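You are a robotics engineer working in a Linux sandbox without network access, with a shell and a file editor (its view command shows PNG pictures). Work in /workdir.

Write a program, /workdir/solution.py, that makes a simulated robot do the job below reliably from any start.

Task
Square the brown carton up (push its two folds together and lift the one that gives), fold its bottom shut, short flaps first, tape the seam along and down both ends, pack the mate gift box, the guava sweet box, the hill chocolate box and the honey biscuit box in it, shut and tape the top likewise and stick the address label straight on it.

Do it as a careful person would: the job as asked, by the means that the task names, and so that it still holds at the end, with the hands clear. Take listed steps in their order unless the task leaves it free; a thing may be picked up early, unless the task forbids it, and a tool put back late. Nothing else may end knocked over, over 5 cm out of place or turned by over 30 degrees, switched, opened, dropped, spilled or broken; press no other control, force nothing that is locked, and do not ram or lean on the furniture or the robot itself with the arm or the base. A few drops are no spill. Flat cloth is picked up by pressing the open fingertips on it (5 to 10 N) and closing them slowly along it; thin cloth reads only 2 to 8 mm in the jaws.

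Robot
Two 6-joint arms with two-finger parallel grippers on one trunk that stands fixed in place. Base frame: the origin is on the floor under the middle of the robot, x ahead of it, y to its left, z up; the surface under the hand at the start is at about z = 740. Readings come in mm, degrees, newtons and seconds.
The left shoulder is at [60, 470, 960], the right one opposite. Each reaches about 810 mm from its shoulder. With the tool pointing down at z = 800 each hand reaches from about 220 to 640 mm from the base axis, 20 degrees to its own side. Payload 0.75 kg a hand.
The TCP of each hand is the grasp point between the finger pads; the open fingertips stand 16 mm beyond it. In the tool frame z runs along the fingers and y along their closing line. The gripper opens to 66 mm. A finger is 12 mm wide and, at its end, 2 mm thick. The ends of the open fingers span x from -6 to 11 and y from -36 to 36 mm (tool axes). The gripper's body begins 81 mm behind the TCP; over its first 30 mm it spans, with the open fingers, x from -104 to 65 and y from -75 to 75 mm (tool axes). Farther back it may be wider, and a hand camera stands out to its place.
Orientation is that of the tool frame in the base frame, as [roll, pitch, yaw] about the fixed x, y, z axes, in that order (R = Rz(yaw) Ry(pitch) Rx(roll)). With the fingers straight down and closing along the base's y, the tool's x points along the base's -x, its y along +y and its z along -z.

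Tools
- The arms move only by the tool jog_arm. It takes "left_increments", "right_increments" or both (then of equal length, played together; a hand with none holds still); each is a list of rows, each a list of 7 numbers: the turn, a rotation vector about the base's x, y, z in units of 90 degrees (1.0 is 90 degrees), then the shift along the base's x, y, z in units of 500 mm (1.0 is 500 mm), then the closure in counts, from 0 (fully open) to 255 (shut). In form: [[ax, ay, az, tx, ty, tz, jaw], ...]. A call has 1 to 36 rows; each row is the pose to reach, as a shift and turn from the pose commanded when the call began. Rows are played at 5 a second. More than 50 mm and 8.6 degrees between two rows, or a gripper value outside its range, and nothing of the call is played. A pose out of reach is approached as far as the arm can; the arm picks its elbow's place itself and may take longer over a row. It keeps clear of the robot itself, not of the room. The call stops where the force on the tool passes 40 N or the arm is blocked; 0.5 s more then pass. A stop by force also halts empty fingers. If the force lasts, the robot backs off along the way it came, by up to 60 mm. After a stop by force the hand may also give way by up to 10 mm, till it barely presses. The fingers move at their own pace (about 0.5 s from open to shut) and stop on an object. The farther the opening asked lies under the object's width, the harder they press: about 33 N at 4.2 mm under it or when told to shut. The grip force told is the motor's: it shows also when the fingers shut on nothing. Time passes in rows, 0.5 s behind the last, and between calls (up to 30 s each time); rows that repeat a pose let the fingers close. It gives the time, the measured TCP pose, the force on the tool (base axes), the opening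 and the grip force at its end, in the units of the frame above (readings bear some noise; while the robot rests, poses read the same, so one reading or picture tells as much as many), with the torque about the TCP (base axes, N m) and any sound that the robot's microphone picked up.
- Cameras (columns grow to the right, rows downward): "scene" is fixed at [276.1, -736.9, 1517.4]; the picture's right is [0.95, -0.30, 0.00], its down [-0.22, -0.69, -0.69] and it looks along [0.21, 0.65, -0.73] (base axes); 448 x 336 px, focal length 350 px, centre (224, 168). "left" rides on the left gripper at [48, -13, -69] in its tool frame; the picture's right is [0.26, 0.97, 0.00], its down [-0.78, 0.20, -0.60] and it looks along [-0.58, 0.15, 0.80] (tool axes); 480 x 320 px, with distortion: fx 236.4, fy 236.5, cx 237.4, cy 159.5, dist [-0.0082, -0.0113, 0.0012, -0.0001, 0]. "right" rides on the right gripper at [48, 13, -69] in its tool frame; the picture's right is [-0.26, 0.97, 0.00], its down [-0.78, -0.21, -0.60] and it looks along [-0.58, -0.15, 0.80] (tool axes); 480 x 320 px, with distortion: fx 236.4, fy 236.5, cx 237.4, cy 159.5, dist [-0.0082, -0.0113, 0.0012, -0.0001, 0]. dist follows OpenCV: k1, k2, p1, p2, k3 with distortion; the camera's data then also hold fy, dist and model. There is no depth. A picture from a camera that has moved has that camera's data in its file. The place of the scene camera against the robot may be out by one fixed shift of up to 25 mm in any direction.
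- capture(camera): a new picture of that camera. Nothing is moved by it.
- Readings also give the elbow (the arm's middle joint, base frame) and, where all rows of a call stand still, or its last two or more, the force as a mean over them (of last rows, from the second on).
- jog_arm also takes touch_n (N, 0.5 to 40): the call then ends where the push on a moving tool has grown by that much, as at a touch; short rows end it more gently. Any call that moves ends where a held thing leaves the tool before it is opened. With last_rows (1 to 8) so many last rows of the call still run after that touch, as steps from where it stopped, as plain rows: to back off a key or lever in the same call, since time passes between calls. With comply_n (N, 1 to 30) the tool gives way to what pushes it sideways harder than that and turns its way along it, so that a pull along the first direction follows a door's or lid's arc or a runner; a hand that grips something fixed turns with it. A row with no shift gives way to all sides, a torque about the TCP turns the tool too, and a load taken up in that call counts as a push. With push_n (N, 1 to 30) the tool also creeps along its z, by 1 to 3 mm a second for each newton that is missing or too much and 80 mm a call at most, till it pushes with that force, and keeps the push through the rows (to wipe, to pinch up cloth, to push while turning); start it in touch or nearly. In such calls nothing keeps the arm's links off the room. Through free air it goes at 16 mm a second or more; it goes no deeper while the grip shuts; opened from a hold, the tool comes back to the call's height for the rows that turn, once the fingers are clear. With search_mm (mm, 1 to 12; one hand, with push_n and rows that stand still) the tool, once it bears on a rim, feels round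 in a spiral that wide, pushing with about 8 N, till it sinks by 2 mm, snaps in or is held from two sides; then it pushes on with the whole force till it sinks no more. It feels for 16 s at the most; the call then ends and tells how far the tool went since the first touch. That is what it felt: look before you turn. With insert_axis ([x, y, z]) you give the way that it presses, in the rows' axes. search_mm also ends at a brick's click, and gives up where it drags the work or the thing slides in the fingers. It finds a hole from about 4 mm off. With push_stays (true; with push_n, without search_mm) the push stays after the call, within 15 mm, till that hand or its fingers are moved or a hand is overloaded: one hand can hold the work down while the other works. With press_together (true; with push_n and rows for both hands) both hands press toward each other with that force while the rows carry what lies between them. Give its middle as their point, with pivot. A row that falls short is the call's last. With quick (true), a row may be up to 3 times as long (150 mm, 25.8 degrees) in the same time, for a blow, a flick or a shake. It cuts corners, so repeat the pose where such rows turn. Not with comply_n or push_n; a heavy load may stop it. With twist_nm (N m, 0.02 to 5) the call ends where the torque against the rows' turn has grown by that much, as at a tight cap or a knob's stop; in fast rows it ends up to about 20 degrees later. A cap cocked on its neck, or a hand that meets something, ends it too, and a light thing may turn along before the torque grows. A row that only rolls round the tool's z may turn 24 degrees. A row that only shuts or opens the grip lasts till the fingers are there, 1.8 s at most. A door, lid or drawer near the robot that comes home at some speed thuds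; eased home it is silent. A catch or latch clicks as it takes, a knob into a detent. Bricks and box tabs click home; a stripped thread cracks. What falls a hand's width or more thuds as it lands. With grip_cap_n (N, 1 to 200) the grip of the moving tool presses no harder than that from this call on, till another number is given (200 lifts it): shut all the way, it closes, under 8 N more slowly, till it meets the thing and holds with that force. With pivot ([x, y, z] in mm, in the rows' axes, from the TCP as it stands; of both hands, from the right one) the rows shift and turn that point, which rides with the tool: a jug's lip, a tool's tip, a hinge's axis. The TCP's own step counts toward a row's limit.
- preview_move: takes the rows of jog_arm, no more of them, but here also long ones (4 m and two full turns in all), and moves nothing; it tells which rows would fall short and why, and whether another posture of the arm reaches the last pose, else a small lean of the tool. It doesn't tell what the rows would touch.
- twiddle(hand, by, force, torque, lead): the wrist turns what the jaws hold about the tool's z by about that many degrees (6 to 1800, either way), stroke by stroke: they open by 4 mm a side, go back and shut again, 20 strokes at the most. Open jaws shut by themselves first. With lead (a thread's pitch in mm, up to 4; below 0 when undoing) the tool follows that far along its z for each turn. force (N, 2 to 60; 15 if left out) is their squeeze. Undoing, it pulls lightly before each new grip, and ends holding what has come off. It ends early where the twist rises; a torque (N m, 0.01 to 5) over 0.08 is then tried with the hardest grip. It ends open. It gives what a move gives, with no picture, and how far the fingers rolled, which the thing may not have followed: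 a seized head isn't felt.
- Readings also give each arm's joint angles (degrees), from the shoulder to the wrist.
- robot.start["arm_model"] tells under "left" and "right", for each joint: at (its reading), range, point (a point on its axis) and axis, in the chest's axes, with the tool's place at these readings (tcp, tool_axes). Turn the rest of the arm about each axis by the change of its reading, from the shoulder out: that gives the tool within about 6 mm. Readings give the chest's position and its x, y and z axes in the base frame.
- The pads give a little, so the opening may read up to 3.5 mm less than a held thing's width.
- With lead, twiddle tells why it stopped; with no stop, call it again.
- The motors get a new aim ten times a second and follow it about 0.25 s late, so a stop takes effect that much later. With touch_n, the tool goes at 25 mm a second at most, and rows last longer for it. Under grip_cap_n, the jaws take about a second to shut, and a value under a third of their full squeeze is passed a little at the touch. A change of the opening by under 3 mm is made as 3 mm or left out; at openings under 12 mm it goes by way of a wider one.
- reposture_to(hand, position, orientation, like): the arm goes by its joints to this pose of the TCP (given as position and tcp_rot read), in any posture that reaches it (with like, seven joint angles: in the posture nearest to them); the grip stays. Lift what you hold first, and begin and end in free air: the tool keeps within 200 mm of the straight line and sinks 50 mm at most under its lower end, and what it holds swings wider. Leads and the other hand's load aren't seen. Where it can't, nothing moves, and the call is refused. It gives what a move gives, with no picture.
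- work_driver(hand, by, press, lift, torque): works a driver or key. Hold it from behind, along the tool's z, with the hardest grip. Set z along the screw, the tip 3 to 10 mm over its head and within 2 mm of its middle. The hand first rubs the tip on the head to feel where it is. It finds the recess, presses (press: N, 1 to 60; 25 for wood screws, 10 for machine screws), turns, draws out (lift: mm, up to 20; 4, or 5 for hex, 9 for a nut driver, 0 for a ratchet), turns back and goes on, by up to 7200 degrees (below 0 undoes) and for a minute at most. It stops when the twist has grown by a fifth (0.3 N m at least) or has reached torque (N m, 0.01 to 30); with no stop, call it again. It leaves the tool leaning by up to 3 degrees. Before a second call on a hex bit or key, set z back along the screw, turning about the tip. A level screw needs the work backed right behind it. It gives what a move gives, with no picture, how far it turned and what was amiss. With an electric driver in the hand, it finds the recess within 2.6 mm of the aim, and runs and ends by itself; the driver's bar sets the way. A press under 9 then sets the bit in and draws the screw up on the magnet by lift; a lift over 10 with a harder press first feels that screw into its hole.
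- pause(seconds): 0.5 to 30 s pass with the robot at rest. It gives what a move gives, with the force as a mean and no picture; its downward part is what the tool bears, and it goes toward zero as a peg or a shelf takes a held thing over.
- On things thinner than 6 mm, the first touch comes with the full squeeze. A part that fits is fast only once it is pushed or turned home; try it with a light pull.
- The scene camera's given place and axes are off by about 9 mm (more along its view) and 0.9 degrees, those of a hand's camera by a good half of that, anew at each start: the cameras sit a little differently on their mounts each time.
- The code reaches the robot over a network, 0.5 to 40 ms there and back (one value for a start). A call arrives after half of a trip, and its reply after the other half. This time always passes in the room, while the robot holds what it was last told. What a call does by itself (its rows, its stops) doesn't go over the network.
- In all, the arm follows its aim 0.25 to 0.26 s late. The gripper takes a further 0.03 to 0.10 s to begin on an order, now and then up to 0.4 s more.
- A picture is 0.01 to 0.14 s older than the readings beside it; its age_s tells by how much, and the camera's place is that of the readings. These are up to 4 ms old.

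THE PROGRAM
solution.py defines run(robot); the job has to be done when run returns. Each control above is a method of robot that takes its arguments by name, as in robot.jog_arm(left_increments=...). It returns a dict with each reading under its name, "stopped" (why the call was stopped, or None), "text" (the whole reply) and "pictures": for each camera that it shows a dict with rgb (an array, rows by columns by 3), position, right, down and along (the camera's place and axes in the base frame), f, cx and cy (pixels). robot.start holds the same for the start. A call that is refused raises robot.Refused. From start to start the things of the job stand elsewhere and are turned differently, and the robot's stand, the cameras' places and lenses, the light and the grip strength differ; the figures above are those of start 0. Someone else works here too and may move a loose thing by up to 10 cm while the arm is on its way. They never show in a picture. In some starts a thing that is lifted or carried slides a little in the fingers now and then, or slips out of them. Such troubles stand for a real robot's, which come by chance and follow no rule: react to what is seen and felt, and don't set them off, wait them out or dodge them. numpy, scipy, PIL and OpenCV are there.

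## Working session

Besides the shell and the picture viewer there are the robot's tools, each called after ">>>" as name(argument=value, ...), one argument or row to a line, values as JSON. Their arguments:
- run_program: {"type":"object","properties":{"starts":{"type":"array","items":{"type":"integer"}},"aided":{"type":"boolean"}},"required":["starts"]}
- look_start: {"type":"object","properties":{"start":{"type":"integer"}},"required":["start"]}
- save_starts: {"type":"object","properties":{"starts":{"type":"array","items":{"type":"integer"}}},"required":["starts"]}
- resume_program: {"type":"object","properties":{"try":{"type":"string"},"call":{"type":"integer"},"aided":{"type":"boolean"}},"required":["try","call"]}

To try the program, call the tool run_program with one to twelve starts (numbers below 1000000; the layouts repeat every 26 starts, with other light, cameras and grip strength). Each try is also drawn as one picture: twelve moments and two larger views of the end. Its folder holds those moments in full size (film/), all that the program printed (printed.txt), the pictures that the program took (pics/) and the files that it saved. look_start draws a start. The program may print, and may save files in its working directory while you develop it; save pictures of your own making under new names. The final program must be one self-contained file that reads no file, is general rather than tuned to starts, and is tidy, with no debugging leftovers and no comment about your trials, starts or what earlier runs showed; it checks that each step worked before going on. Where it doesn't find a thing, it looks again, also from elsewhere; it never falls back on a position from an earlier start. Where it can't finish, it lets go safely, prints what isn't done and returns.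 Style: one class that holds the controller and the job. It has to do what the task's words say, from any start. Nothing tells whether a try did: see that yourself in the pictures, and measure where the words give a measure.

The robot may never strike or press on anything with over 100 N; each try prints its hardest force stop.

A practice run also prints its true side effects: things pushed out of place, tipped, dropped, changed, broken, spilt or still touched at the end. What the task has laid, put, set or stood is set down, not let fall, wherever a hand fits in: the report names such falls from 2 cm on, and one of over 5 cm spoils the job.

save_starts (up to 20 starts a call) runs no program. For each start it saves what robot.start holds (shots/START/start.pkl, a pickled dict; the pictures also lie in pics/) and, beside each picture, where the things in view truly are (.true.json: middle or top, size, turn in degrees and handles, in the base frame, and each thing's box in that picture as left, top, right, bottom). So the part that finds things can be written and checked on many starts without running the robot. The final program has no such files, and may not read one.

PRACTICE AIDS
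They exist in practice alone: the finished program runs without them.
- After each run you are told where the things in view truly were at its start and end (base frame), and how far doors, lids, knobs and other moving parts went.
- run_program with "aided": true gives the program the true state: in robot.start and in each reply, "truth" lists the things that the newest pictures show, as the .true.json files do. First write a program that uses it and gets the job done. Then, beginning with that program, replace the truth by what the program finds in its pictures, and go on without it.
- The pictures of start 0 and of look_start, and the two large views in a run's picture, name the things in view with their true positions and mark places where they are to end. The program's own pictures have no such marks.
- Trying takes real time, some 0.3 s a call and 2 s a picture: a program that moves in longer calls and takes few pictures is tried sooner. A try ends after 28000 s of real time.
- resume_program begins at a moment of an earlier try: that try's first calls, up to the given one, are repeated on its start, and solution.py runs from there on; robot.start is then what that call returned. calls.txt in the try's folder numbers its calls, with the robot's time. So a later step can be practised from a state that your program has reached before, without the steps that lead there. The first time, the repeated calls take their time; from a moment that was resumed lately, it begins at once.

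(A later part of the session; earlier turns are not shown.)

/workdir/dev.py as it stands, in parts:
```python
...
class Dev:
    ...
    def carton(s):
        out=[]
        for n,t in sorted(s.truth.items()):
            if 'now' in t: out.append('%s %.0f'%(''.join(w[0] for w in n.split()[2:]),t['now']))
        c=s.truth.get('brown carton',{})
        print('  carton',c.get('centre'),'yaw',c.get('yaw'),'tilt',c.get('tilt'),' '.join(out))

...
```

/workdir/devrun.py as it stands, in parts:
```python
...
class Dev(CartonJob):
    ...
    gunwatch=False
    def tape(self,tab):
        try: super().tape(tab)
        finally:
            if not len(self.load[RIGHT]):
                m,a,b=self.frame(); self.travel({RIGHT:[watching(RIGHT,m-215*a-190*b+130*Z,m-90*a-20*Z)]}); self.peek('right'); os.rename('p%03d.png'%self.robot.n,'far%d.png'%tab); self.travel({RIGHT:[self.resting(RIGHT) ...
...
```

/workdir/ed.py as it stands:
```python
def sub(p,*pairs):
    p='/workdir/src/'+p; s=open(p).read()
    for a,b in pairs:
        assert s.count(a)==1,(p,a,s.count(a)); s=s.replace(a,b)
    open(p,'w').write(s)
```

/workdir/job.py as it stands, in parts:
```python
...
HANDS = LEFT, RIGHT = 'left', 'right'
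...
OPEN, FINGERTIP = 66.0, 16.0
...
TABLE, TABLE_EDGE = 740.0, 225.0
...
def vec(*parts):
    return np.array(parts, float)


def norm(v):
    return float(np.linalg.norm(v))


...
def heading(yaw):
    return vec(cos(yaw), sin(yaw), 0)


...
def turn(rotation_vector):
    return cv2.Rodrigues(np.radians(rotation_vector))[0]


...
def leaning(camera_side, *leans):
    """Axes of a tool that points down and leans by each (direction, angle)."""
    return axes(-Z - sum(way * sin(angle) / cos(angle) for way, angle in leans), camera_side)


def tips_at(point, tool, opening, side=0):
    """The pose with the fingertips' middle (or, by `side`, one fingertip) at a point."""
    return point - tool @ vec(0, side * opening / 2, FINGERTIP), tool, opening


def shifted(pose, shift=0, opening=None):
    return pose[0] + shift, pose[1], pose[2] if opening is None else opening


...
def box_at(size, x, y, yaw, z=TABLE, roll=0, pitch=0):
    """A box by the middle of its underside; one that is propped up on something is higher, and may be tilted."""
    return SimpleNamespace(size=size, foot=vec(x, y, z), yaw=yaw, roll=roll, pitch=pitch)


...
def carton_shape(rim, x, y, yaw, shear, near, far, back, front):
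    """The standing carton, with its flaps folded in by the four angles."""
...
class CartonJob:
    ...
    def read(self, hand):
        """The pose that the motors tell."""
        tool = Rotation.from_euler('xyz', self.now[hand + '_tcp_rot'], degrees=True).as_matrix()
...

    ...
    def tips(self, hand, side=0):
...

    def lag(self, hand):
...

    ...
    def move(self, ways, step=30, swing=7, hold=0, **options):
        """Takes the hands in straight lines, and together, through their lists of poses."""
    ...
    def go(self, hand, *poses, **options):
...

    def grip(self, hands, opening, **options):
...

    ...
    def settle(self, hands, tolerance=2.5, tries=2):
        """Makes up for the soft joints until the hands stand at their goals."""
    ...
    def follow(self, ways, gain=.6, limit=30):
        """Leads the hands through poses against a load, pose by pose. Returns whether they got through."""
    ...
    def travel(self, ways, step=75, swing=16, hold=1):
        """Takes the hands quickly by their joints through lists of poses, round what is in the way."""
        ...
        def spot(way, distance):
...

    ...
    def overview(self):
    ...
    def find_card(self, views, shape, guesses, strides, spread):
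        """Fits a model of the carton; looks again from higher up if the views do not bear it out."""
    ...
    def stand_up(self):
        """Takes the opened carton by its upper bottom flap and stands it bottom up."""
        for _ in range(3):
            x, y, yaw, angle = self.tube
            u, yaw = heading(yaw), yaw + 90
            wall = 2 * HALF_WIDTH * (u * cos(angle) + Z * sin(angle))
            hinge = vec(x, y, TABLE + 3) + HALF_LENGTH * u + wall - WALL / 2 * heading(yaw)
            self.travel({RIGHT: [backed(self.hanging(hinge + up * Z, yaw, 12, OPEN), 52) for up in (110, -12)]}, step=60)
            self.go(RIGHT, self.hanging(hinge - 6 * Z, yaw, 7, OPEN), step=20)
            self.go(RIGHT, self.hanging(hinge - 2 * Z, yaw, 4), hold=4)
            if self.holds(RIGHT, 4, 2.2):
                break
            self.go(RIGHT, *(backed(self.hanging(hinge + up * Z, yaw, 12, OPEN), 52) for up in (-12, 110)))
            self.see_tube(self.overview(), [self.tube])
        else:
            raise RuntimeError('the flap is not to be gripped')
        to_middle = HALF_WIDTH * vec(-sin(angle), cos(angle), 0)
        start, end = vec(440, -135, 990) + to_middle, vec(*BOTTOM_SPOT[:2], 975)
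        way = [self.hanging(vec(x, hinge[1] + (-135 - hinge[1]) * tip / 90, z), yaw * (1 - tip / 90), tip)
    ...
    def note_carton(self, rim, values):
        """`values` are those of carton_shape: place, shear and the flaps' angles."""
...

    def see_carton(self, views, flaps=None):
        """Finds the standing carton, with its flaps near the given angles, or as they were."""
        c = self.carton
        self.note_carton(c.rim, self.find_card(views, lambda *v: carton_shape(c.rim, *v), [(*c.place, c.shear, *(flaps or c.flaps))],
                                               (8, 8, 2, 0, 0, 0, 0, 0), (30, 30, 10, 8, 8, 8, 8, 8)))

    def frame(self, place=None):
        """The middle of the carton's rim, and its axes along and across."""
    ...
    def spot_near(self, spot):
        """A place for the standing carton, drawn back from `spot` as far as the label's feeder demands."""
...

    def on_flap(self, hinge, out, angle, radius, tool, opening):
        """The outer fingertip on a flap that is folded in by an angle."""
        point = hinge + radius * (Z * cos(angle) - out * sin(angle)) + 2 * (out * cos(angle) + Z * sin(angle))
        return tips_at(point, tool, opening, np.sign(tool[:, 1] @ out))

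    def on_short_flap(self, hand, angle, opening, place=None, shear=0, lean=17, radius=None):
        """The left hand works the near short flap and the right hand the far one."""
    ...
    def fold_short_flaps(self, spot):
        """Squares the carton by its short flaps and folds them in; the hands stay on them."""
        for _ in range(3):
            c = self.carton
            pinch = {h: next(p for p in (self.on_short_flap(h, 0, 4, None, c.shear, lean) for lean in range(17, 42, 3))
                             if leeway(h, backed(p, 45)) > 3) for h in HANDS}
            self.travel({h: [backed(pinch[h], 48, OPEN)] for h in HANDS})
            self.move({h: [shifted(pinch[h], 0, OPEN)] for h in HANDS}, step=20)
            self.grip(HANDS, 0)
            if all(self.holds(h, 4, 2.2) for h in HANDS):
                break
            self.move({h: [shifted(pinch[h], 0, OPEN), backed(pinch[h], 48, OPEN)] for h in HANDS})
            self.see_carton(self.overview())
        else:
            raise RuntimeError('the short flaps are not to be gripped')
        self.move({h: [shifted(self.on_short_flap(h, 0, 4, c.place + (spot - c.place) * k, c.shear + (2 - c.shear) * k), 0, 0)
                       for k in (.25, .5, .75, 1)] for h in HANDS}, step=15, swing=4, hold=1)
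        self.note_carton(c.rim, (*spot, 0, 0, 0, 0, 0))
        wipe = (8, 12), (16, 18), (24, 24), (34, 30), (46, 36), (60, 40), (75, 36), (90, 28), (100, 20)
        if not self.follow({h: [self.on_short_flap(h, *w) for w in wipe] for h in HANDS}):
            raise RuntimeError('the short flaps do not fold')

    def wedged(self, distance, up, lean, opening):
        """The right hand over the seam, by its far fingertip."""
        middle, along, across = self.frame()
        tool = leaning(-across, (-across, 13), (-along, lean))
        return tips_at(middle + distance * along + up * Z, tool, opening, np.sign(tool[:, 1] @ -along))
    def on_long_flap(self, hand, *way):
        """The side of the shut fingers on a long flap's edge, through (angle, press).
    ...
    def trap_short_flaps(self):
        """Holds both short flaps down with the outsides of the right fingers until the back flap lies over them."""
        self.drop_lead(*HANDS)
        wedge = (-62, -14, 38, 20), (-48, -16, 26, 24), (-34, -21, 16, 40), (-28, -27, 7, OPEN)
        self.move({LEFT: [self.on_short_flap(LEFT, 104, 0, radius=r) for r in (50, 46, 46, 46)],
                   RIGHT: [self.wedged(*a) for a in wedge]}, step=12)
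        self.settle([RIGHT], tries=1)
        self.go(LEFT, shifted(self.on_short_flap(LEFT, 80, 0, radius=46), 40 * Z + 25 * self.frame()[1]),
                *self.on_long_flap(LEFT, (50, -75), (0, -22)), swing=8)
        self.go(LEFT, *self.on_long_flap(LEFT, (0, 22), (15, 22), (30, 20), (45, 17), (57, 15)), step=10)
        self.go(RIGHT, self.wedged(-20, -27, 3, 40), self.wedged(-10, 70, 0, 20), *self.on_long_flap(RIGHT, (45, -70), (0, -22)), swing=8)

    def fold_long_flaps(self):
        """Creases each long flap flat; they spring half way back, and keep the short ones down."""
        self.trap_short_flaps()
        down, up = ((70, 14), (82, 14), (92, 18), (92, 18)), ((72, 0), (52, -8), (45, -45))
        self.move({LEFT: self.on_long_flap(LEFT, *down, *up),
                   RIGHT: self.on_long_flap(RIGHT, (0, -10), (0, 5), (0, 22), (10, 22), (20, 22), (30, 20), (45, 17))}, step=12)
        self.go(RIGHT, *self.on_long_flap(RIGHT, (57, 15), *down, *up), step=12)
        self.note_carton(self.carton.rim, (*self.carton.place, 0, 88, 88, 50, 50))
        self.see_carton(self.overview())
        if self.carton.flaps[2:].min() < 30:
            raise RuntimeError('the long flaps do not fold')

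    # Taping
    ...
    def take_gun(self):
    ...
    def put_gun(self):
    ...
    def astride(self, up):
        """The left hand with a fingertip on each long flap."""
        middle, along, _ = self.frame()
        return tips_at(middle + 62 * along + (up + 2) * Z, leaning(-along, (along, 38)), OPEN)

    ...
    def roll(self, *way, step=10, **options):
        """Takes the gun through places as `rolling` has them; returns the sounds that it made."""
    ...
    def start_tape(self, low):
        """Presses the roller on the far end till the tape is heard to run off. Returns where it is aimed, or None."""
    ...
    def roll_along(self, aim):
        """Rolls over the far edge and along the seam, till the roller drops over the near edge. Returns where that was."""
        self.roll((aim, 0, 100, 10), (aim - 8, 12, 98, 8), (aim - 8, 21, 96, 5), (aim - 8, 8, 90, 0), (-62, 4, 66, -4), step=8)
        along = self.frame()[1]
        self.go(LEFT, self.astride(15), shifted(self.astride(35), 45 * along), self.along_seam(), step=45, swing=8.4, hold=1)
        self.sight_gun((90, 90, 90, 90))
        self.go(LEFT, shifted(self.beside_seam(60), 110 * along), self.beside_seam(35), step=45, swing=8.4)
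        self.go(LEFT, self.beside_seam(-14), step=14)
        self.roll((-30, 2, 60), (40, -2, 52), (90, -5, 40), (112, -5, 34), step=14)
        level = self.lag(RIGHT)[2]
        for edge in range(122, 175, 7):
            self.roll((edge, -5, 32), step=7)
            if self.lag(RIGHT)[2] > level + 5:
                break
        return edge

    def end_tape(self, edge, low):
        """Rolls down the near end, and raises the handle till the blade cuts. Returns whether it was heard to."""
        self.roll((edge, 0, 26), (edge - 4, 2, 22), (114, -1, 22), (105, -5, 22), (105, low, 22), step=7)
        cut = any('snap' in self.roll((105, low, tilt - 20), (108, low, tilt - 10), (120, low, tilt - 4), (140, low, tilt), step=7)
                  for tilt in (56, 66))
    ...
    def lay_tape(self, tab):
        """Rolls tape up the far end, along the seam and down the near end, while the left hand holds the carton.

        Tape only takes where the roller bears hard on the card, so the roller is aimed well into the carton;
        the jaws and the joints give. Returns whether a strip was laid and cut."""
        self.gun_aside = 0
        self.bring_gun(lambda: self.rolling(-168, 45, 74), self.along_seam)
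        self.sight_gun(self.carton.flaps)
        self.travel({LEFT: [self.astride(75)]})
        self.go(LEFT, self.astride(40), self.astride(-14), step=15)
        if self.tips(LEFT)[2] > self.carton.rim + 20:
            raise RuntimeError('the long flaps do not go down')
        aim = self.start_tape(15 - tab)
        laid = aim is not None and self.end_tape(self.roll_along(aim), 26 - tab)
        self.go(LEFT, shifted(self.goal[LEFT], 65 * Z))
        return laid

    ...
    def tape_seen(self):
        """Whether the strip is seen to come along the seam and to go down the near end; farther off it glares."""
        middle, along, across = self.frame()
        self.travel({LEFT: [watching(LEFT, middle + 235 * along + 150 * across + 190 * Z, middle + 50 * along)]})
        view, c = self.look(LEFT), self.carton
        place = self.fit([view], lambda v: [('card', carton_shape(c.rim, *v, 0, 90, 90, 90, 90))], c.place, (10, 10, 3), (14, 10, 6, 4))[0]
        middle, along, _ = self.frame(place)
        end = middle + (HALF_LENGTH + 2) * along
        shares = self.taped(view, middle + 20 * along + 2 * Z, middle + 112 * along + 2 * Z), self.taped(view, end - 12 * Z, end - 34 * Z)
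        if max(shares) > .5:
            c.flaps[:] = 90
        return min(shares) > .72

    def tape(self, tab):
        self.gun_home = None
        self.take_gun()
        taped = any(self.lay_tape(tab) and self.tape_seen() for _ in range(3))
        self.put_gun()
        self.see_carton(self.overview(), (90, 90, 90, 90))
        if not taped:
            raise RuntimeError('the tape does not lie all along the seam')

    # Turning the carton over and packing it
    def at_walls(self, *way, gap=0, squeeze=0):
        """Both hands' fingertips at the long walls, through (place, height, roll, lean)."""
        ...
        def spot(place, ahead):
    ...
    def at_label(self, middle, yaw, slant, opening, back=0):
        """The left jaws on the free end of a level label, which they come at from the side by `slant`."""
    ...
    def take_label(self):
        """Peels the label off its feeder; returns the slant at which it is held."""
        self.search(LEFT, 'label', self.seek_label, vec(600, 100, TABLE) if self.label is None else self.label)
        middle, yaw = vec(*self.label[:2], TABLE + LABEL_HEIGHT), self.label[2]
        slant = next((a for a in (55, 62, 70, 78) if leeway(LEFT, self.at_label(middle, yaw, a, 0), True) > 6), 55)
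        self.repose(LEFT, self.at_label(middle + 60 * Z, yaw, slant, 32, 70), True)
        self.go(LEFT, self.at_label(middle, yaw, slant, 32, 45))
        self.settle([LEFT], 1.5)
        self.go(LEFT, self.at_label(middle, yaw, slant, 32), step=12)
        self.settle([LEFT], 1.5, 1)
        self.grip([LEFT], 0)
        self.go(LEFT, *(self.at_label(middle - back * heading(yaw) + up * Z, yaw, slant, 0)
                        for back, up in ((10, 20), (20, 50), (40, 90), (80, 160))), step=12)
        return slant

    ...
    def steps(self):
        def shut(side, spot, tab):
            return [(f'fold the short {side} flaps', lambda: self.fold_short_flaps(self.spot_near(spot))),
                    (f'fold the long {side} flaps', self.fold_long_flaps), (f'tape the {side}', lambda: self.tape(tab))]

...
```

```bash
cd /workdir; cat > /tmp/e3.py <<'E'
from ed import sub
sub('f_flaps.py',
('''    def see_carton(self, views, flaps=None):
        """Finds the standing carton, with its flaps near the given angles, or as they were."""
        c = self.carton
        self.note_carton(c.rim, self.find_card(views, lambda *v: carton_shape(c.rim, *v), [(*c.place, c.shear, *(flaps or c.flaps))],
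                                               (8, 8, 2, 0, 0, 0, 0, 0), (30, 30, 10, 8, 8, 8, 8, 8)))
''','''    def see_carton(self, views, *flaps):
        """Finds the standing carton, with its flaps near one of the given sets of angles, or as they were."""
        c = self.carton
        guesses = [(*c.place, c.shear, *angles) for angles in flaps or [c.flaps]]
        self.note_carton(c.rim, self.find_card(views, lambda *v: carton_shape(c.rim, *v), guesses,
                                               (8, 8, 2, 0, 0, 0, 0, 0), (30, 30, 10, 8, 8, 8, 8, 8)))
'''),
('''    def on_flap(self, hinge''','''    def push_back(self, spot):
        """If the standing carton has been shoved aside or turned, both hands bring it back in line with a spot."""
        c, along = self.carton, heading(spot[2] + 90)
        end, height = spot + along * ((c.place - spot) @ along), c.rim - 19
        if norm((end - c.place) * (1, 1, 2.5)) > 22:
            self.travel(self.at_walls((c.place, height + 40, 0, 32), gap=45))
            self.move(self.at_walls((c.place, height, 0, 32), gap=16), step=25)
            self.move(self.at_walls((c.place, height, 0, 32), (end, height, 0, 32), squeeze=2), step=12, swing=4, hold=1)
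            self.move(self.at_walls((end, height, 0, 32), (end, height + 60, 0, 34), gap=45))
            self.note_carton(c.rim, (*end, c.shear, *c.flaps))
            self.see_carton(self.overview())

    def on_flap(self, hinge'''),
('''        self.note_carton(c.rim, (*spot, 0, 0, 0, 0, 0))
        wipe = (8, 12), (16, 18), (24, 24), (34, 30), (46, 36), (60, 40), (75, 36), (90, 28), (100, 20)
        if not self.follow({h: [self.on_short_flap(h, *w) for w in wipe] for h in HANDS}):
            raise RuntimeError('the short flaps do not fold')
''','''        self.note_carton(c.rim, (*spot, 0, 0, 0, 0, 0))
        self.wipe_short_flaps(0)
        self.carton.place += self.frame()[1] * c.shear / 4  # it creeps as the flaps take its shear out

    def wipe_short_flaps(self, start):
        wipe = (8, 12), (16, 18), (24, 24), (34, 30), (46, 36), (60, 40), (75, 36), (90, 28), (100, 20)
        if not self.follow({h: [self.on_short_flap(h, *w) for w in wipe if w[0] > start] for h in HANDS}):
            raise RuntimeError('the short flaps do not fold')
'''),
('''        """Holds both short flaps down with the outsides of the right fingers until the back flap lies over them."""''',
 '''        """Holds both short flaps down with the outsides of the right fingers until the back flap lies over them.

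        Returns False if the back flap meets a short one that has sprung up."""'''),
('''        self.go(LEFT, *self.on_long_flap(LEFT, (0, 22), (15, 22), (30, 20), (45, 17), (57, 15)), step=10)
        self.go(RIGHT, self.wedged(-20, -27, 3, 40), self.wedged(-10, 70, 0, 20), *self.on_long_flap(RIGHT, (45, -70), (0, -22)), swing=8)

    def fold_long_flaps(self):
        """Creases each long flap flat; they spring half way back, and keep the short ones down."""
        self.trap_short_flaps()
        down, up = ((70, 14), (82, 14), (92, 18), (92, 18)), ((72, 0), (52, -8), (45, -45))
        self.move({LEFT: self.on_long_flap(LEFT, *down, *up),
                   RIGHT: self.on_long_flap(RIGHT, (0, -10), (0, 5), (0, 22), (10, 22), (20, 22), (30, 20), (45, 17))}, step=12)
        self.go(RIGHT, *self.on_long_flap(RIGHT, (57, 15), *down, *up), step=12)
        self.note_carton(self.carton.rim, (*self.carton.place, 0, 88, 88, 50, 50))
        self.see_carton(self.overview())
        if self.carton.flaps[2:].min() < 30:
            raise RuntimeError('the long flaps do not fold')
''','''        for way in ((0, 22), (15, 22), (30, 20), (45, 17)), ((57, 15),):
            if self.go(LEFT, *self.on_long_flap(LEFT, *way), step=10) or self.lag(LEFT)[2] < -34:
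                self.move({LEFT: self.on_long_flap(LEFT, (30, -40)), RIGHT: [self.wedged(-20, 110, 0, 20)]}, step=20)
                return False
        self.go(RIGHT, self.wedged(-20, -27, 3, 40), self.wedged(-10, 70, 0, 20), *self.on_long_flap(RIGHT, (45, -70), (0, -22)), swing=8)
        return True

    def fold_long_flaps(self, spot):
        """Creases each long flap flat; they spring half way back, and keep the short ones down."""
        begin = (0, -10), (0, 5), (0, 22), (10, 22), (20, 22), (30, 20), (45, 17)
        finish = (70, 14), (82, 14), (92, 18), (92, 18), (72, 0), (52, -8), (45, -45)
        standing = HANDS
        for attempt in range(4):
            if len(standing) == 2 and attempt:
                self.travel({h: [shifted(self.on_short_flap(h, 24, 24), 45 * Z)] for h in HANDS})
                self.wipe_short_flaps(20)
            if len(standing) == 1:
                hand, = standing
                self.travel({hand: self.on_long_flap(hand, (0, -45))})
                self.go(hand, *self.on_long_flap(hand, *begin, (57, 15), *finish), step=12)
            elif self.trap_short_flaps():
                self.move({LEFT: self.on_long_flap(LEFT, *finish), RIGHT: self.on_long_flap(RIGHT, *begin)}, step=12)
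                self.go(RIGHT, *self.on_long_flap(RIGHT, (57, 15), *finish), step=12)
            self.carton.shear = 0
            self.see_carton(self.overview(), (88, 88, 50, 50), (55, 55, 0, 0), (88, 88, 50, 0), (88, 88, 0, 50))
            self.push_back(spot)
            standing = [hand for hand, angle in zip(HANDS, self.carton.flaps[2:]) if angle < 30]
            if not standing:
                return
        raise RuntimeError('the long flaps do not fold')
'''))
sub('g_tape.py',
('''        """The left hand with a fingertip on each long flap."""
        middle, along, _ = self.frame()
        return tips_at(middle + 62 * along + (up + 2) * Z, leaning(-along, (along, 38)), OPEN)''',
'''        """The left hand with a fingertip on each long flap; it is rolled a little, against the give of its wrist."""
        middle, along, _ = self.frame()
        return tips_at(middle + 62 * along + (up + 2) * Z, turn(along * 2) @ leaning(-along, (along, 38)), OPEN)'''),
('''        """Rolls over the far edge and along the seam, till the roller drops over the near edge. Returns where that was."""
        self.roll((aim, 0, 100, 10), (aim - 8, 12, 98, 8), (aim - 8, 21, 96, 5), (aim - 8, 8, 90, 0), (-62, 4, 66, -4), step=8)
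        along = self.frame()[1]
''','''        """Rolls over the far edge, higher if it catches there, and along the seam till the roller drops over the near edge.

        Returns where that was, and how much lower than usual the gun had to be aimed."""
        along, slack = self.frame()[1], np.clip(28 - self.now['right_finger_force'], 0, 9)
        self.roll((aim, 0, 100, 10), (aim - 8, 12, 98, 8), (aim - 8, 21, 96, 5), (aim - 8, 8, 90, 0), (-62, 4, 66, -4), step=8)
        for up in 16, 26, 36:
            if self.lag(RIGHT) @ along > 14:
                self.roll((-74, up, 68, -4), (-62, up, 66, -4), (-62, 4, 66, -4), step=8)
'''),
('''        self.roll((-30, 2, 60), (40, -2, 52), (90, -5, 40), (112, -5, 34), step=14)
        level = self.lag(RIGHT)[2]
        for edge in range(122, 175, 7):
            self.roll((edge, -5, 32), step=7)
            if self.lag(RIGHT)[2] > level + 5:
                break
        return edge

    def end_tape(self, edge, low):
        """Rolls down the near end, and raises the handle till the blade cuts. Returns whether it was heard to."""
        self.roll((edge, 0, 26), (edge - 4, 2, 22), (114, -1, 22), (105, -5, 22), (105, low, 22), step=7)
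''','''        self.roll((-30, 2, 60), (40, -2 - slack / 2, 52), (90, -5 - slack, 40), (112, -5 - slack, 34), step=14)
        levels = [self.lag(RIGHT)[2]]
        for edge in range(122, 175, 7):
            self.roll((edge, -5 - slack, 32), step=7)
            levels.append(self.lag(RIGHT)[2])
            if levels[-1] > max(levels[0] + 5, 5.5) or levels[-2] > levels[0] + 5:
                break
        return edge, np.clip(-2 - levels[0] - slack, 0, 10)

    def end_tape(self, tab, edge, lower):
        """Rolls down the near end, and raises the handle till the blade cuts. Returns whether it was heard to."""
        low = 26 - tab - lower
        self.roll((edge, -lower, 26), (edge - 4, 2 - lower, 22), (114, -1 - lower, 22), (105, -5 - lower, 22), (105, low, 22), step=7)
'''),
('''        if self.tips(LEFT)[2] > self.carton.rim + 20:
            raise RuntimeError('the long flaps do not go down')
        aim = self.start_tape(15 - tab)
        laid = aim is not None and self.end_tape(self.roll_along(aim), 26 - tab)
''','''        aim = self.start_tape(15 - tab) if self.tips(LEFT)[2] < self.carton.rim + 20 else None
        laid = aim is not None and self.end_tape(tab, *self.roll_along(aim))
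'''),
('''        if max(shares) > .5:
            c.flaps[:] = 90
''',''),
('''    def tape(self, tab):
        self.gun_home = None
        self.take_gun()
        taped = any(self.lay_tape(tab) and self.tape_seen() for _ in range(3))
        self.put_gun()
        self.see_carton(self.overview(), (90, 90, 90, 90))
        if not taped:
            raise RuntimeError('the tape does not lie all along the seam')
''','''    def tape(self, spot, tab):
        self.gun_home = None
        for _ in range(4):
            self.take_gun()
            taped = self.lay_tape(tab) and self.tape_seen()
            self.put_gun()
            self.see_carton(self.overview(), (90, 90, 90, 90), *[self.carton.flaps] * (not taped))
            if taped:
                return
            self.push_back(spot)
        raise RuntimeError('the tape does not lie all along the seam')
'''))
sub('z_tail.py',
("(f'fold the long {side} flaps', self.fold_long_flaps), (f'tape the {side}', lambda: self.tape(tab))]",
 "(f'fold the long {side} flaps', lambda: self.fold_long_flaps(self.spot_near(spot))),\n                    (f'tape the {side}', lambda: self.tape(self.spot_near(spot), tab))]"))
sub('i_label.py',
('''        self.go(LEFT, self.at_label(middle, yaw, slant, 32), step=12)
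        self.settle([LEFT], 1.5, 1)
        self.grip([LEFT], 0)
''','''        for _ in range(3):
            self.go(LEFT, self.at_label(middle, yaw, slant, 32), step=12)
            self.settle([LEFT], 1.5, 1)
            self.grip([LEFT], 0)
            if self.read(LEFT)[2] < 2.5:
                break
            self.grip([LEFT], 32)  # the jaws have caught the feeder's lip as well
            middle = middle - 4 * heading(yaw)
'''))
E
PYTHONPATH=. python3 /tmp/e3.py; sed -i 's/def tape(self,tab):/def tape(self,spot,tab):/; s/try: super().tape(tab)/try: super().tape(spot,tab)/' devrun.py; sh build.sh; sed -n 60,140p mock.py; python3 - <<'E'
from job import *
along=heading(157); across=heading(67)
t=turn(along*2)@leaning(-along,(along,38)); 
for s in(-1,1):
    p=t@vec(0,33*s,0); print(round(p@across),p[2].round(1))
E
```

```text
class Dry(CartonJob):
    def look(self,hand): self.robot.pics+=1; return SimpleNamespace(hand=hand)
    def holds(self,*a): return True
    def lag(self,hand): return Z*9*((self.goal[RIGHT][0]-self.rolling(135,-5,32)[0])@self.frame()[1]>0) if 'roll_along' in where() else -heading(self.flat[2])*20 if ('pinch_folds' in where() or 'raise_fold' in where()) and 'settle' not in where() else np.zeros(3)
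    def tips(self,hand,side=0):
        p=super().tips(hand,side)
        if 'turn_over' in where(): p=p-SIDE[hand]*Y*50
        if 'drag_flat' in where(): p[2]=TABLE+12
        if 'raise_fold' in where() and hand==RIGHT: p=p+heading(self.flat[2])*18
        if 'pinch_folds' in where(): p[2]=max(p[2],TABLE); p=p+heading(self.flat[2])*18*(hand==RIGHT and p[2]>744)
        return p
    def cover(self,views,shape,guess,strides): return vec(*guess)
    def fit(self,views,model,guess,spread,*a,**k): return vec(*guess),np.zeros(len(guess)),1
    def seek_box(self,name,views,*a): return self.boxes.get(name)
    def taped(self,*a): return 1
    def seek_gun(self,*a): return True
    def move_gun(self,spot): print('   move gun',self.gun,spot); super().move_gun(spot)
    def seek_label(self,*a): return True
    def study(self,views):
        T=self.T
        if 'brown carton' in T: c=T['brown carton']; self.flat=vec(*(vec(*c['centre'])-122*heading(c['yaw']))[:2],c['yaw'])
        else: c=T['brown carton back wall']; self.flat=vec(*(vec(*c['centre'])-292*heading(-90))[:2],-90)
        for n,(col,size) in BOXES.items():
            t=T.get(n,dict(centre=(400,290,0),yaw=0)); self.note_box(n,SimpleNamespace(foot=vec(*t['centre'][:2],TABLE),yaw=t['yaw'],size=size))
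        t=T['address label']; self.label=vec(*t['centre'][:2],t['yaw']+90)
        self.note_label()
        self.note_gun(vec(*dict([(1, [392, -624, -9]), (2, [474, -637, -12]), (3, [447, -707, 32]), (4, [422, -609, -13]), (6, [394, -659, 10]), (7, [466, -662, 2]), (8, [515, -660, 8]), (9, [410, -544, 28]), (11, [446, -559, 10]), (12, [548, -438, 2]), (13, [458, -452, 37]), (16, [344, -527, 3]), (17, [392, -657, 10]), (18, [390, -607, 11]), (19, [467, -594, 26]), (22, [440, -551, 19]), (25, [498, -631, -8]),(5,[340,-480,-10]),(10,[560,-420,-14]),(14,[360,-560,-13])]).get(self.n,(460,self.flat[1]-540,15)),1))
        x,y=self.cells[...,0],self.cells[...,1]; self.tabletop=(x>215)&(x<760)&(y<480); self.keep_free=self.body(LEFT,self.at_folds(*self.flat_spot(-90))[LEFT]); self.floor=self.tabletop&((self.cells-vec(*self.flat[:2],TABLE))@heading(self.flat[2])<0)
if __name__=='__main__':
  for n in map(int,sys.argv[1:]):
    r=Rob(n); j=Dry(r); r.j=j; j.T=truth(n); j.n=n; print('start',n); out=[]
    try:
        for k_,(name,step) in enumerate(j.steps()):
            if os.environ.get("SKIP") and 7<=k_<12: continue
            t,c=r.t,time.process_time(); step(); name=='make room' and print('   ',[(*b.foot[:2].astype(int).tolist(),int(b.yaw),j.well_placed(k,b)) for k,b in j.boxes.items()]); name[:6]=='square' and print('    flat',j.flat,round(j.flat_cost(*j.flat))); out.append('%s %.0f+%.0f'%(name.split()[0]+name.split()[-1][:3],r.t-t,time.process_time()-c))
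    except Exception as e: print('  FAILED',name,repr(e),where() or traceback.format_exc()[-400:] if not isinstance(e,RuntimeError) else '')
    print('   t %.0f calls %d pics %d'%(r.t,r.calls,r.pics),'; '.join(out))
33 -1.2
-33 1.2
```

```bash
cd /workdir; cat > /tmp/e4.py <<'E'
from ed import sub
sub('g_tape.py',("(90, 90, 90, 90), *[self.carton.flaps] * (not taped))","(90, 90, 90, 90), self.carton.flaps)"))
s=open('mock.py').read()
s=s.replace("SimpleNamespace(foot=vec(*t['centre'][:2],TABLE),yaw=t['yaw'],size=size)","box_at(size,*t['centre'][:2],t['yaw'])")
s=s.replace("    def taped(self,*a): return 1\n","""    def taped(self,*a): return 1
    tries=0
    def see_carton(self,views,*flaps):
        if RETRY and len(flaps)==4:
            self.tries+=1; k=self.tries%4; flaps=[flaps[k]]
            if k==1: self.carton.place+=vec(*eval(RETRY))
        super().see_carton(views,*flaps)
""")
open('mock.py','w').write(s)
E
PYTHONPATH=. python3 /tmp/e4.py; sh build.sh; (RETRY="-12,-52,8" python3 mock.py 4 > /tmp/m1.txt & RETRY="25,30,-6" python3 mock.py 14 > /tmp/m2.txt; wait); cut -c1-220 /tmp/m1.txt /tmp/m2.txt
```

```text
start 4
    [(345, 300, 90, True), (300, 165, 75, True), (525, 195, 105, True), (420, 165, 105, True)]
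    flat [360. -15. -90.] 33
   fold_long_flaps:1384>travel:530 left reach -1 [ 298.  -69. 1051.] [ 65.  37.  38.   3.  84. -49.]
   move gun [ 422. -609.  -13.    1.] [ 432. -619.   -8.    1.]
   t 632 calls 329 pics 69 findthi 9+1; makeroo 44+1; squareup 42+2; standup 20+0; foldfla 14+0; foldfla 93+3; tapebot 90+2; turnove 39+1; packbox 60+1; foldfla 13+0; foldfla 94+3; tapetop 80+2; stickon 35+0
start 14
    [(435, 315, 90, True), (330, 180, 90, True), (345, 315, 90, True), (505, 211, 21, True)]
    flat [395.  -5. -90.] 0
   fold_long_flaps:1384>travel:530 left reach -3 [ 299.  -70. 1054.] [ 65.  38.  36.   3.  86. -49.]
   move gun [ 360. -560.  -13.    1.] [ 360. -600.   12.    1.]
   tape:1656>lay_tape:1630>roll_along:1593>roll:1571 right reach 0 [ 533. -147. 1141.] [ 24.  30.  40.  30.  84. -36.]
   move gun [ 360. -600.   12.    1.] [ 360. -560.  -13.    1.]
   move gun [ 360. -560.  -13.    1.] [ 360. -600.   12.    1.]
   move gun [ 360. -600.   12.    1.] [ 360. -560.  -13.    1.]
   t 641 calls 337 pics 69 findthi 9+1; makeroo 32+1; squareup 41+2; standup 19+1; foldfla 14+0; foldfla 93+3; tapebot 95+4; turnove 39+1; packbox 60+1; foldfla 13+0; foldfla 94+3; tapetop 96+3; stickon 35+1
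```

```bash
cd /workdir && cat solution.py && wc -l src/*.py job.py && cat src/f_flaps.py
```

```text
import sys; sys.path.insert(0,'/workdir'); from devrun import *
def run(robot): main(robot)
   312 src/a_head.py
   244 src/b_move.py
   160 src/c_see.py
   311 src/d_start.py
   232 src/e_open.py
   140 src/f_flaps.py
   263 src/g_tape.py
    85 src/h_pack.py
    75 src/i_label.py
    39 src/z_tail.py
  1861 job.py
  3722 total
    # The flaps

    def note_carton(self, rim, values):
        """`values` are those of carton_shape: place, shear and the flaps' angles."""
        self.carton = SimpleNamespace(rim=rim, place=vec(*values[:3]), shear=values[3], flaps=vec(*values[4:]))
        size = 2 * HALF_WIDTH + 6, 2 * HALF_LENGTH + 6 + 2 * HALF_WIDTH * abs(sin(values[3])), rim - TABLE + FLAP * cos(min(values[4:]))
        self.obstacles['carton'] = block((*values[:2], TABLE), values[2], size)

    def see_carton(self, views, *flaps):
        """Finds the standing carton, with its flaps near one of the given sets of angles, or as they were."""
        c = self.carton
        guesses = [(*c.place, c.shear, *angles) for angles in flaps or [c.flaps]]
        self.note_carton(c.rim, self.find_card(views, lambda *v: carton_shape(c.rim, *v), guesses,
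                                               (8, 8, 2, 0, 0, 0, 0, 0), (30, 30, 10, 8, 8, 8, 8, 8)))

    def frame(self, place=None):
        """The middle of the carton's rim, and its axes along and across."""
        x, y, yaw = self.carton.place if place is None else place
        return vec(x, y, self.carton.rim), heading(yaw + 90), heading(yaw)

    def spot_near(self, spot):
        """A place for the standing carton, drawn back from `spot` as far as the label's feeder demands."""
        def cost(place):
            points = np.array([turn(Z * place[2]) @ vec(a, b, 0) for a in np.linspace(-89, 89, 9) for b in np.linspace(-124, 124, 11)])
            gap = clearance(points + (*place[:2], TABLE + LABEL_HEIGHT), self.blocks('table', 'carton', *BOXES))
            return norm(place - spot) + 4 * max(0, 18 - gap)

        return min((vec(*spot) - (x, y, 0) for x in (0, 7, 14, 21) for y in (0, 10, 20)), key=cost)

    def push_back(self, spot):
        """If the standing carton has been shoved aside or turned, both hands bring it back in line with a spot."""
        c, along = self.carton, heading(spot[2] + 90)
        end, height = spot + along * ((c.place - spot) @ along), c.rim - 19
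        if norm((end - c.place) * (1, 1, 2.5)) > 22:
            self.travel(self.at_walls((c.place, height + 40, 0, 32), gap=45))
            self.move(self.at_walls((c.place, height, 0, 32), gap=16), step=25)
            self.move(self.at_walls((c.place, height, 0, 32), (end, height, 0, 32), squeeze=2), step=12, swing=4, hold=1)
            self.move(self.at_walls((end, height, 0, 32), (end, height + 60, 0, 34), gap=45))
            self.note_carton(c.rim, (*end, c.shear, *c.flaps))
            self.see_carton(self.overview())

    def on_flap(self, hinge, out, angle, radius, tool, opening):
        """The outer fingertip on a flap that is folded in by an angle."""
        point = hinge + radius * (Z * cos(angle) - out * sin(angle)) + 2 * (out * cos(angle) + Z * sin(angle))
        return tips_at(point, tool, opening, np.sign(tool[:, 1] @ out))

    def on_short_flap(self, hand, angle, opening, place=None, shear=0, lean=17, radius=None):
        """The left hand works the near short flap and the right hand the far one."""
        middle, along, across = self.frame(place)
        end, across = -SIDE[hand], turn(Z * shear) @ across
        out = end * np.cross(Z, across)
        tool = leaning(end * across, (end * across, lean - min(angle, 84) / 12), (out, min(angle / 2, 45)))
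        hinge = middle + end * HALF_LENGTH * along - 4 * Z - 12 * across
        return self.on_flap(hinge, out, angle, radius or 66 - min(angle, 100) / 10, tool, opening)

    def fold_short_flaps(self, spot):
        """Squares the carton by its short flaps and folds them in; the hands stay on them."""
        for _ in range(3):
            c = self.carton
            pinch = {h: next(p for p in (self.on_short_flap(h, 0, 4, None, c.shear, lean) for lean in range(17, 42, 3))
                             if leeway(h, backed(p, 45)) > 3) for h in HANDS}
            self.travel({h: [backed(pinch[h], 48, OPEN)] for h in HANDS})
            self.move({h: [shifted(pinch[h], 0, OPEN)] for h in HANDS}, step=20)
            self.grip(HANDS, 0)
            if all(self.holds(h, 4, 2.2) for h in HANDS):
                break
            self.move({h: [shifted(pinch[h], 0, OPEN), backed(pinch[h], 48, OPEN)] for h in HANDS})
            self.see_carton(self.overview())
        else:
            raise RuntimeError('the short flaps are not to be gripped')
        self.move({h: [shifted(self.on_short_flap(h, 0, 4, c.place + (spot - c.place) * k, c.shear + (2 - c.shear) * k), 0, 0)
                       for k in (.25, .5, .75, 1)] for h in HANDS}, step=15, swing=4, hold=1)
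        self.note_carton(c.rim, (*spot, 0, 0, 0, 0, 0))
        self.wipe_short_flaps(0)
        self.carton.place += self.frame()[1] * c.shear / 4  # it creeps as the flaps take its shear out

    def wipe_short_flaps(self, start):
        wipe = (8, 12), (16, 18), (24, 24), (34, 30), (46, 36), (60, 40), (75, 36), (90, 28), (100, 20)
        if not self.follow({h: [self.on_short_flap(h, *w) for w in wipe if w[0] > start] for h in HANDS}):
            raise RuntimeError('the short flaps do not fold')

    def wedged(self, distance, up, lean, opening):
        """The right hand over the seam, by its far fingertip."""
        middle, along, across = self.frame()
        tool = leaning(-across, (-across, 13), (-along, lean))
        return tips_at(middle + distance * along + up * Z, tool, opening, np.sign(tool[:, 1] @ -along))

    def on_long_flap(self, hand, *way):
        """The side of the shut fingers on a long flap's edge, through (angle, press).

        A push on the flap's face would slide the carton. The left hand works the back flap."""
        middle, along, across = self.frame()
        out, (distance, slant), poses = -SIDE[hand] * across, {LEFT: (95, 27), RIGHT: (-10, 0)}[hand], []
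        for angle, press in way:
            tool = leaning(out, (out, np.interp(angle, (20, 90), (83, 55))), (along, slant))
            edge = middle + distance * along + (HALF_WIDTH + 1 - FLAP * sin(angle)) * out + FLAP * cos(angle) * Z
            poses.append((edge - press * Z - tool @ vec(12, 0, 1), tool, 0))
        return poses

    def trap_short_flaps(self):
        """Holds both short flaps down with the outsides of the right fingers until the back flap lies over them.

        Returns False if the back flap meets a short one that has sprung up."""
        self.drop_lead(*HANDS)
        wedge = (-62, -14, 38, 20), (-48, -16, 26, 24), (-34, -21, 16, 40), (-28, -27, 7, OPEN)
        self.move({LEFT: [self.on_short_flap(LEFT, 104, 0, radius=r) for r in (50, 46, 46, 46)],
                   RIGHT: [self.wedged(*a) for a in wedge]}, step=12)
        self.settle([RIGHT], tries=1)
        self.go(LEFT, shifted(self.on_short_flap(LEFT, 80, 0, radius=46), 40 * Z + 25 * self.frame()[1]),
                *self.on_long_flap(LEFT, (50, -75), (0, -22)), swing=8)
        for way in ((0, 22), (15, 22), (30, 20), (45, 17)), ((57, 15),):
            if self.go(LEFT, *self.on_long_flap(LEFT, *way), step=10) or self.lag(LEFT)[2] < -34:
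                self.move({LEFT: self.on_long_flap(LEFT, (30, -40)), RIGHT: [self.wedged(-20, 110, 0, 20)]}, step=20)
                return False
        self.go(RIGHT, self.wedged(-20, -27, 3, 40), self.wedged(-10, 70, 0, 20), *self.on_long_flap(RIGHT, (45, -70), (0, -22)), swing=8)
        return True

    def fold_long_flaps(self, spot):
        """Creases each long flap flat; they spring half way back, and keep the short ones down."""
        begin = (0, -10), (0, 5), (0, 22), (10, 22), (20, 22), (30, 20), (45, 17)
        finish = (70, 14), (82, 14), (92, 18), (92, 18), (72, 0), (52, -8), (45, -45)
        standing = HANDS
        for attempt in range(4):
            if len(standing) == 2 and attempt:
                self.travel({h: [shifted(self.on_short_flap(h, 24, 24), 45 * Z)] for h in HANDS})
                self.wipe_short_flaps(20)
            if len(standing) == 1:
                hand, = standing
                self.travel({hand: self.on_long_flap(hand, (0, -45))})
                self.go(hand, *self.on_long_flap(hand, *begin, (57, 15), *finish), step=12)
            elif self.trap_short_flaps():
                self.move({LEFT: self.on_long_flap(LEFT, *finish), RIGHT: self.on_long_flap(RIGHT, *begin)}, step=12)
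                self.go(RIGHT, *self.on_long_flap(RIGHT, (57, 15), *finish), step=12)
            self.carton.shear = 0
            self.see_carton(self.overview(), (88, 88, 50, 50), (55, 55, 0, 0), (88, 88, 50, 0), (88, 88, 0, 50))
            self.push_back(spot)
            standing = [hand for hand, angle in zip(HANDS, self.carton.flaps[2:]) if angle < 30]
            if not standing:
                return
        raise RuntimeError('the long flaps do not fold')
```

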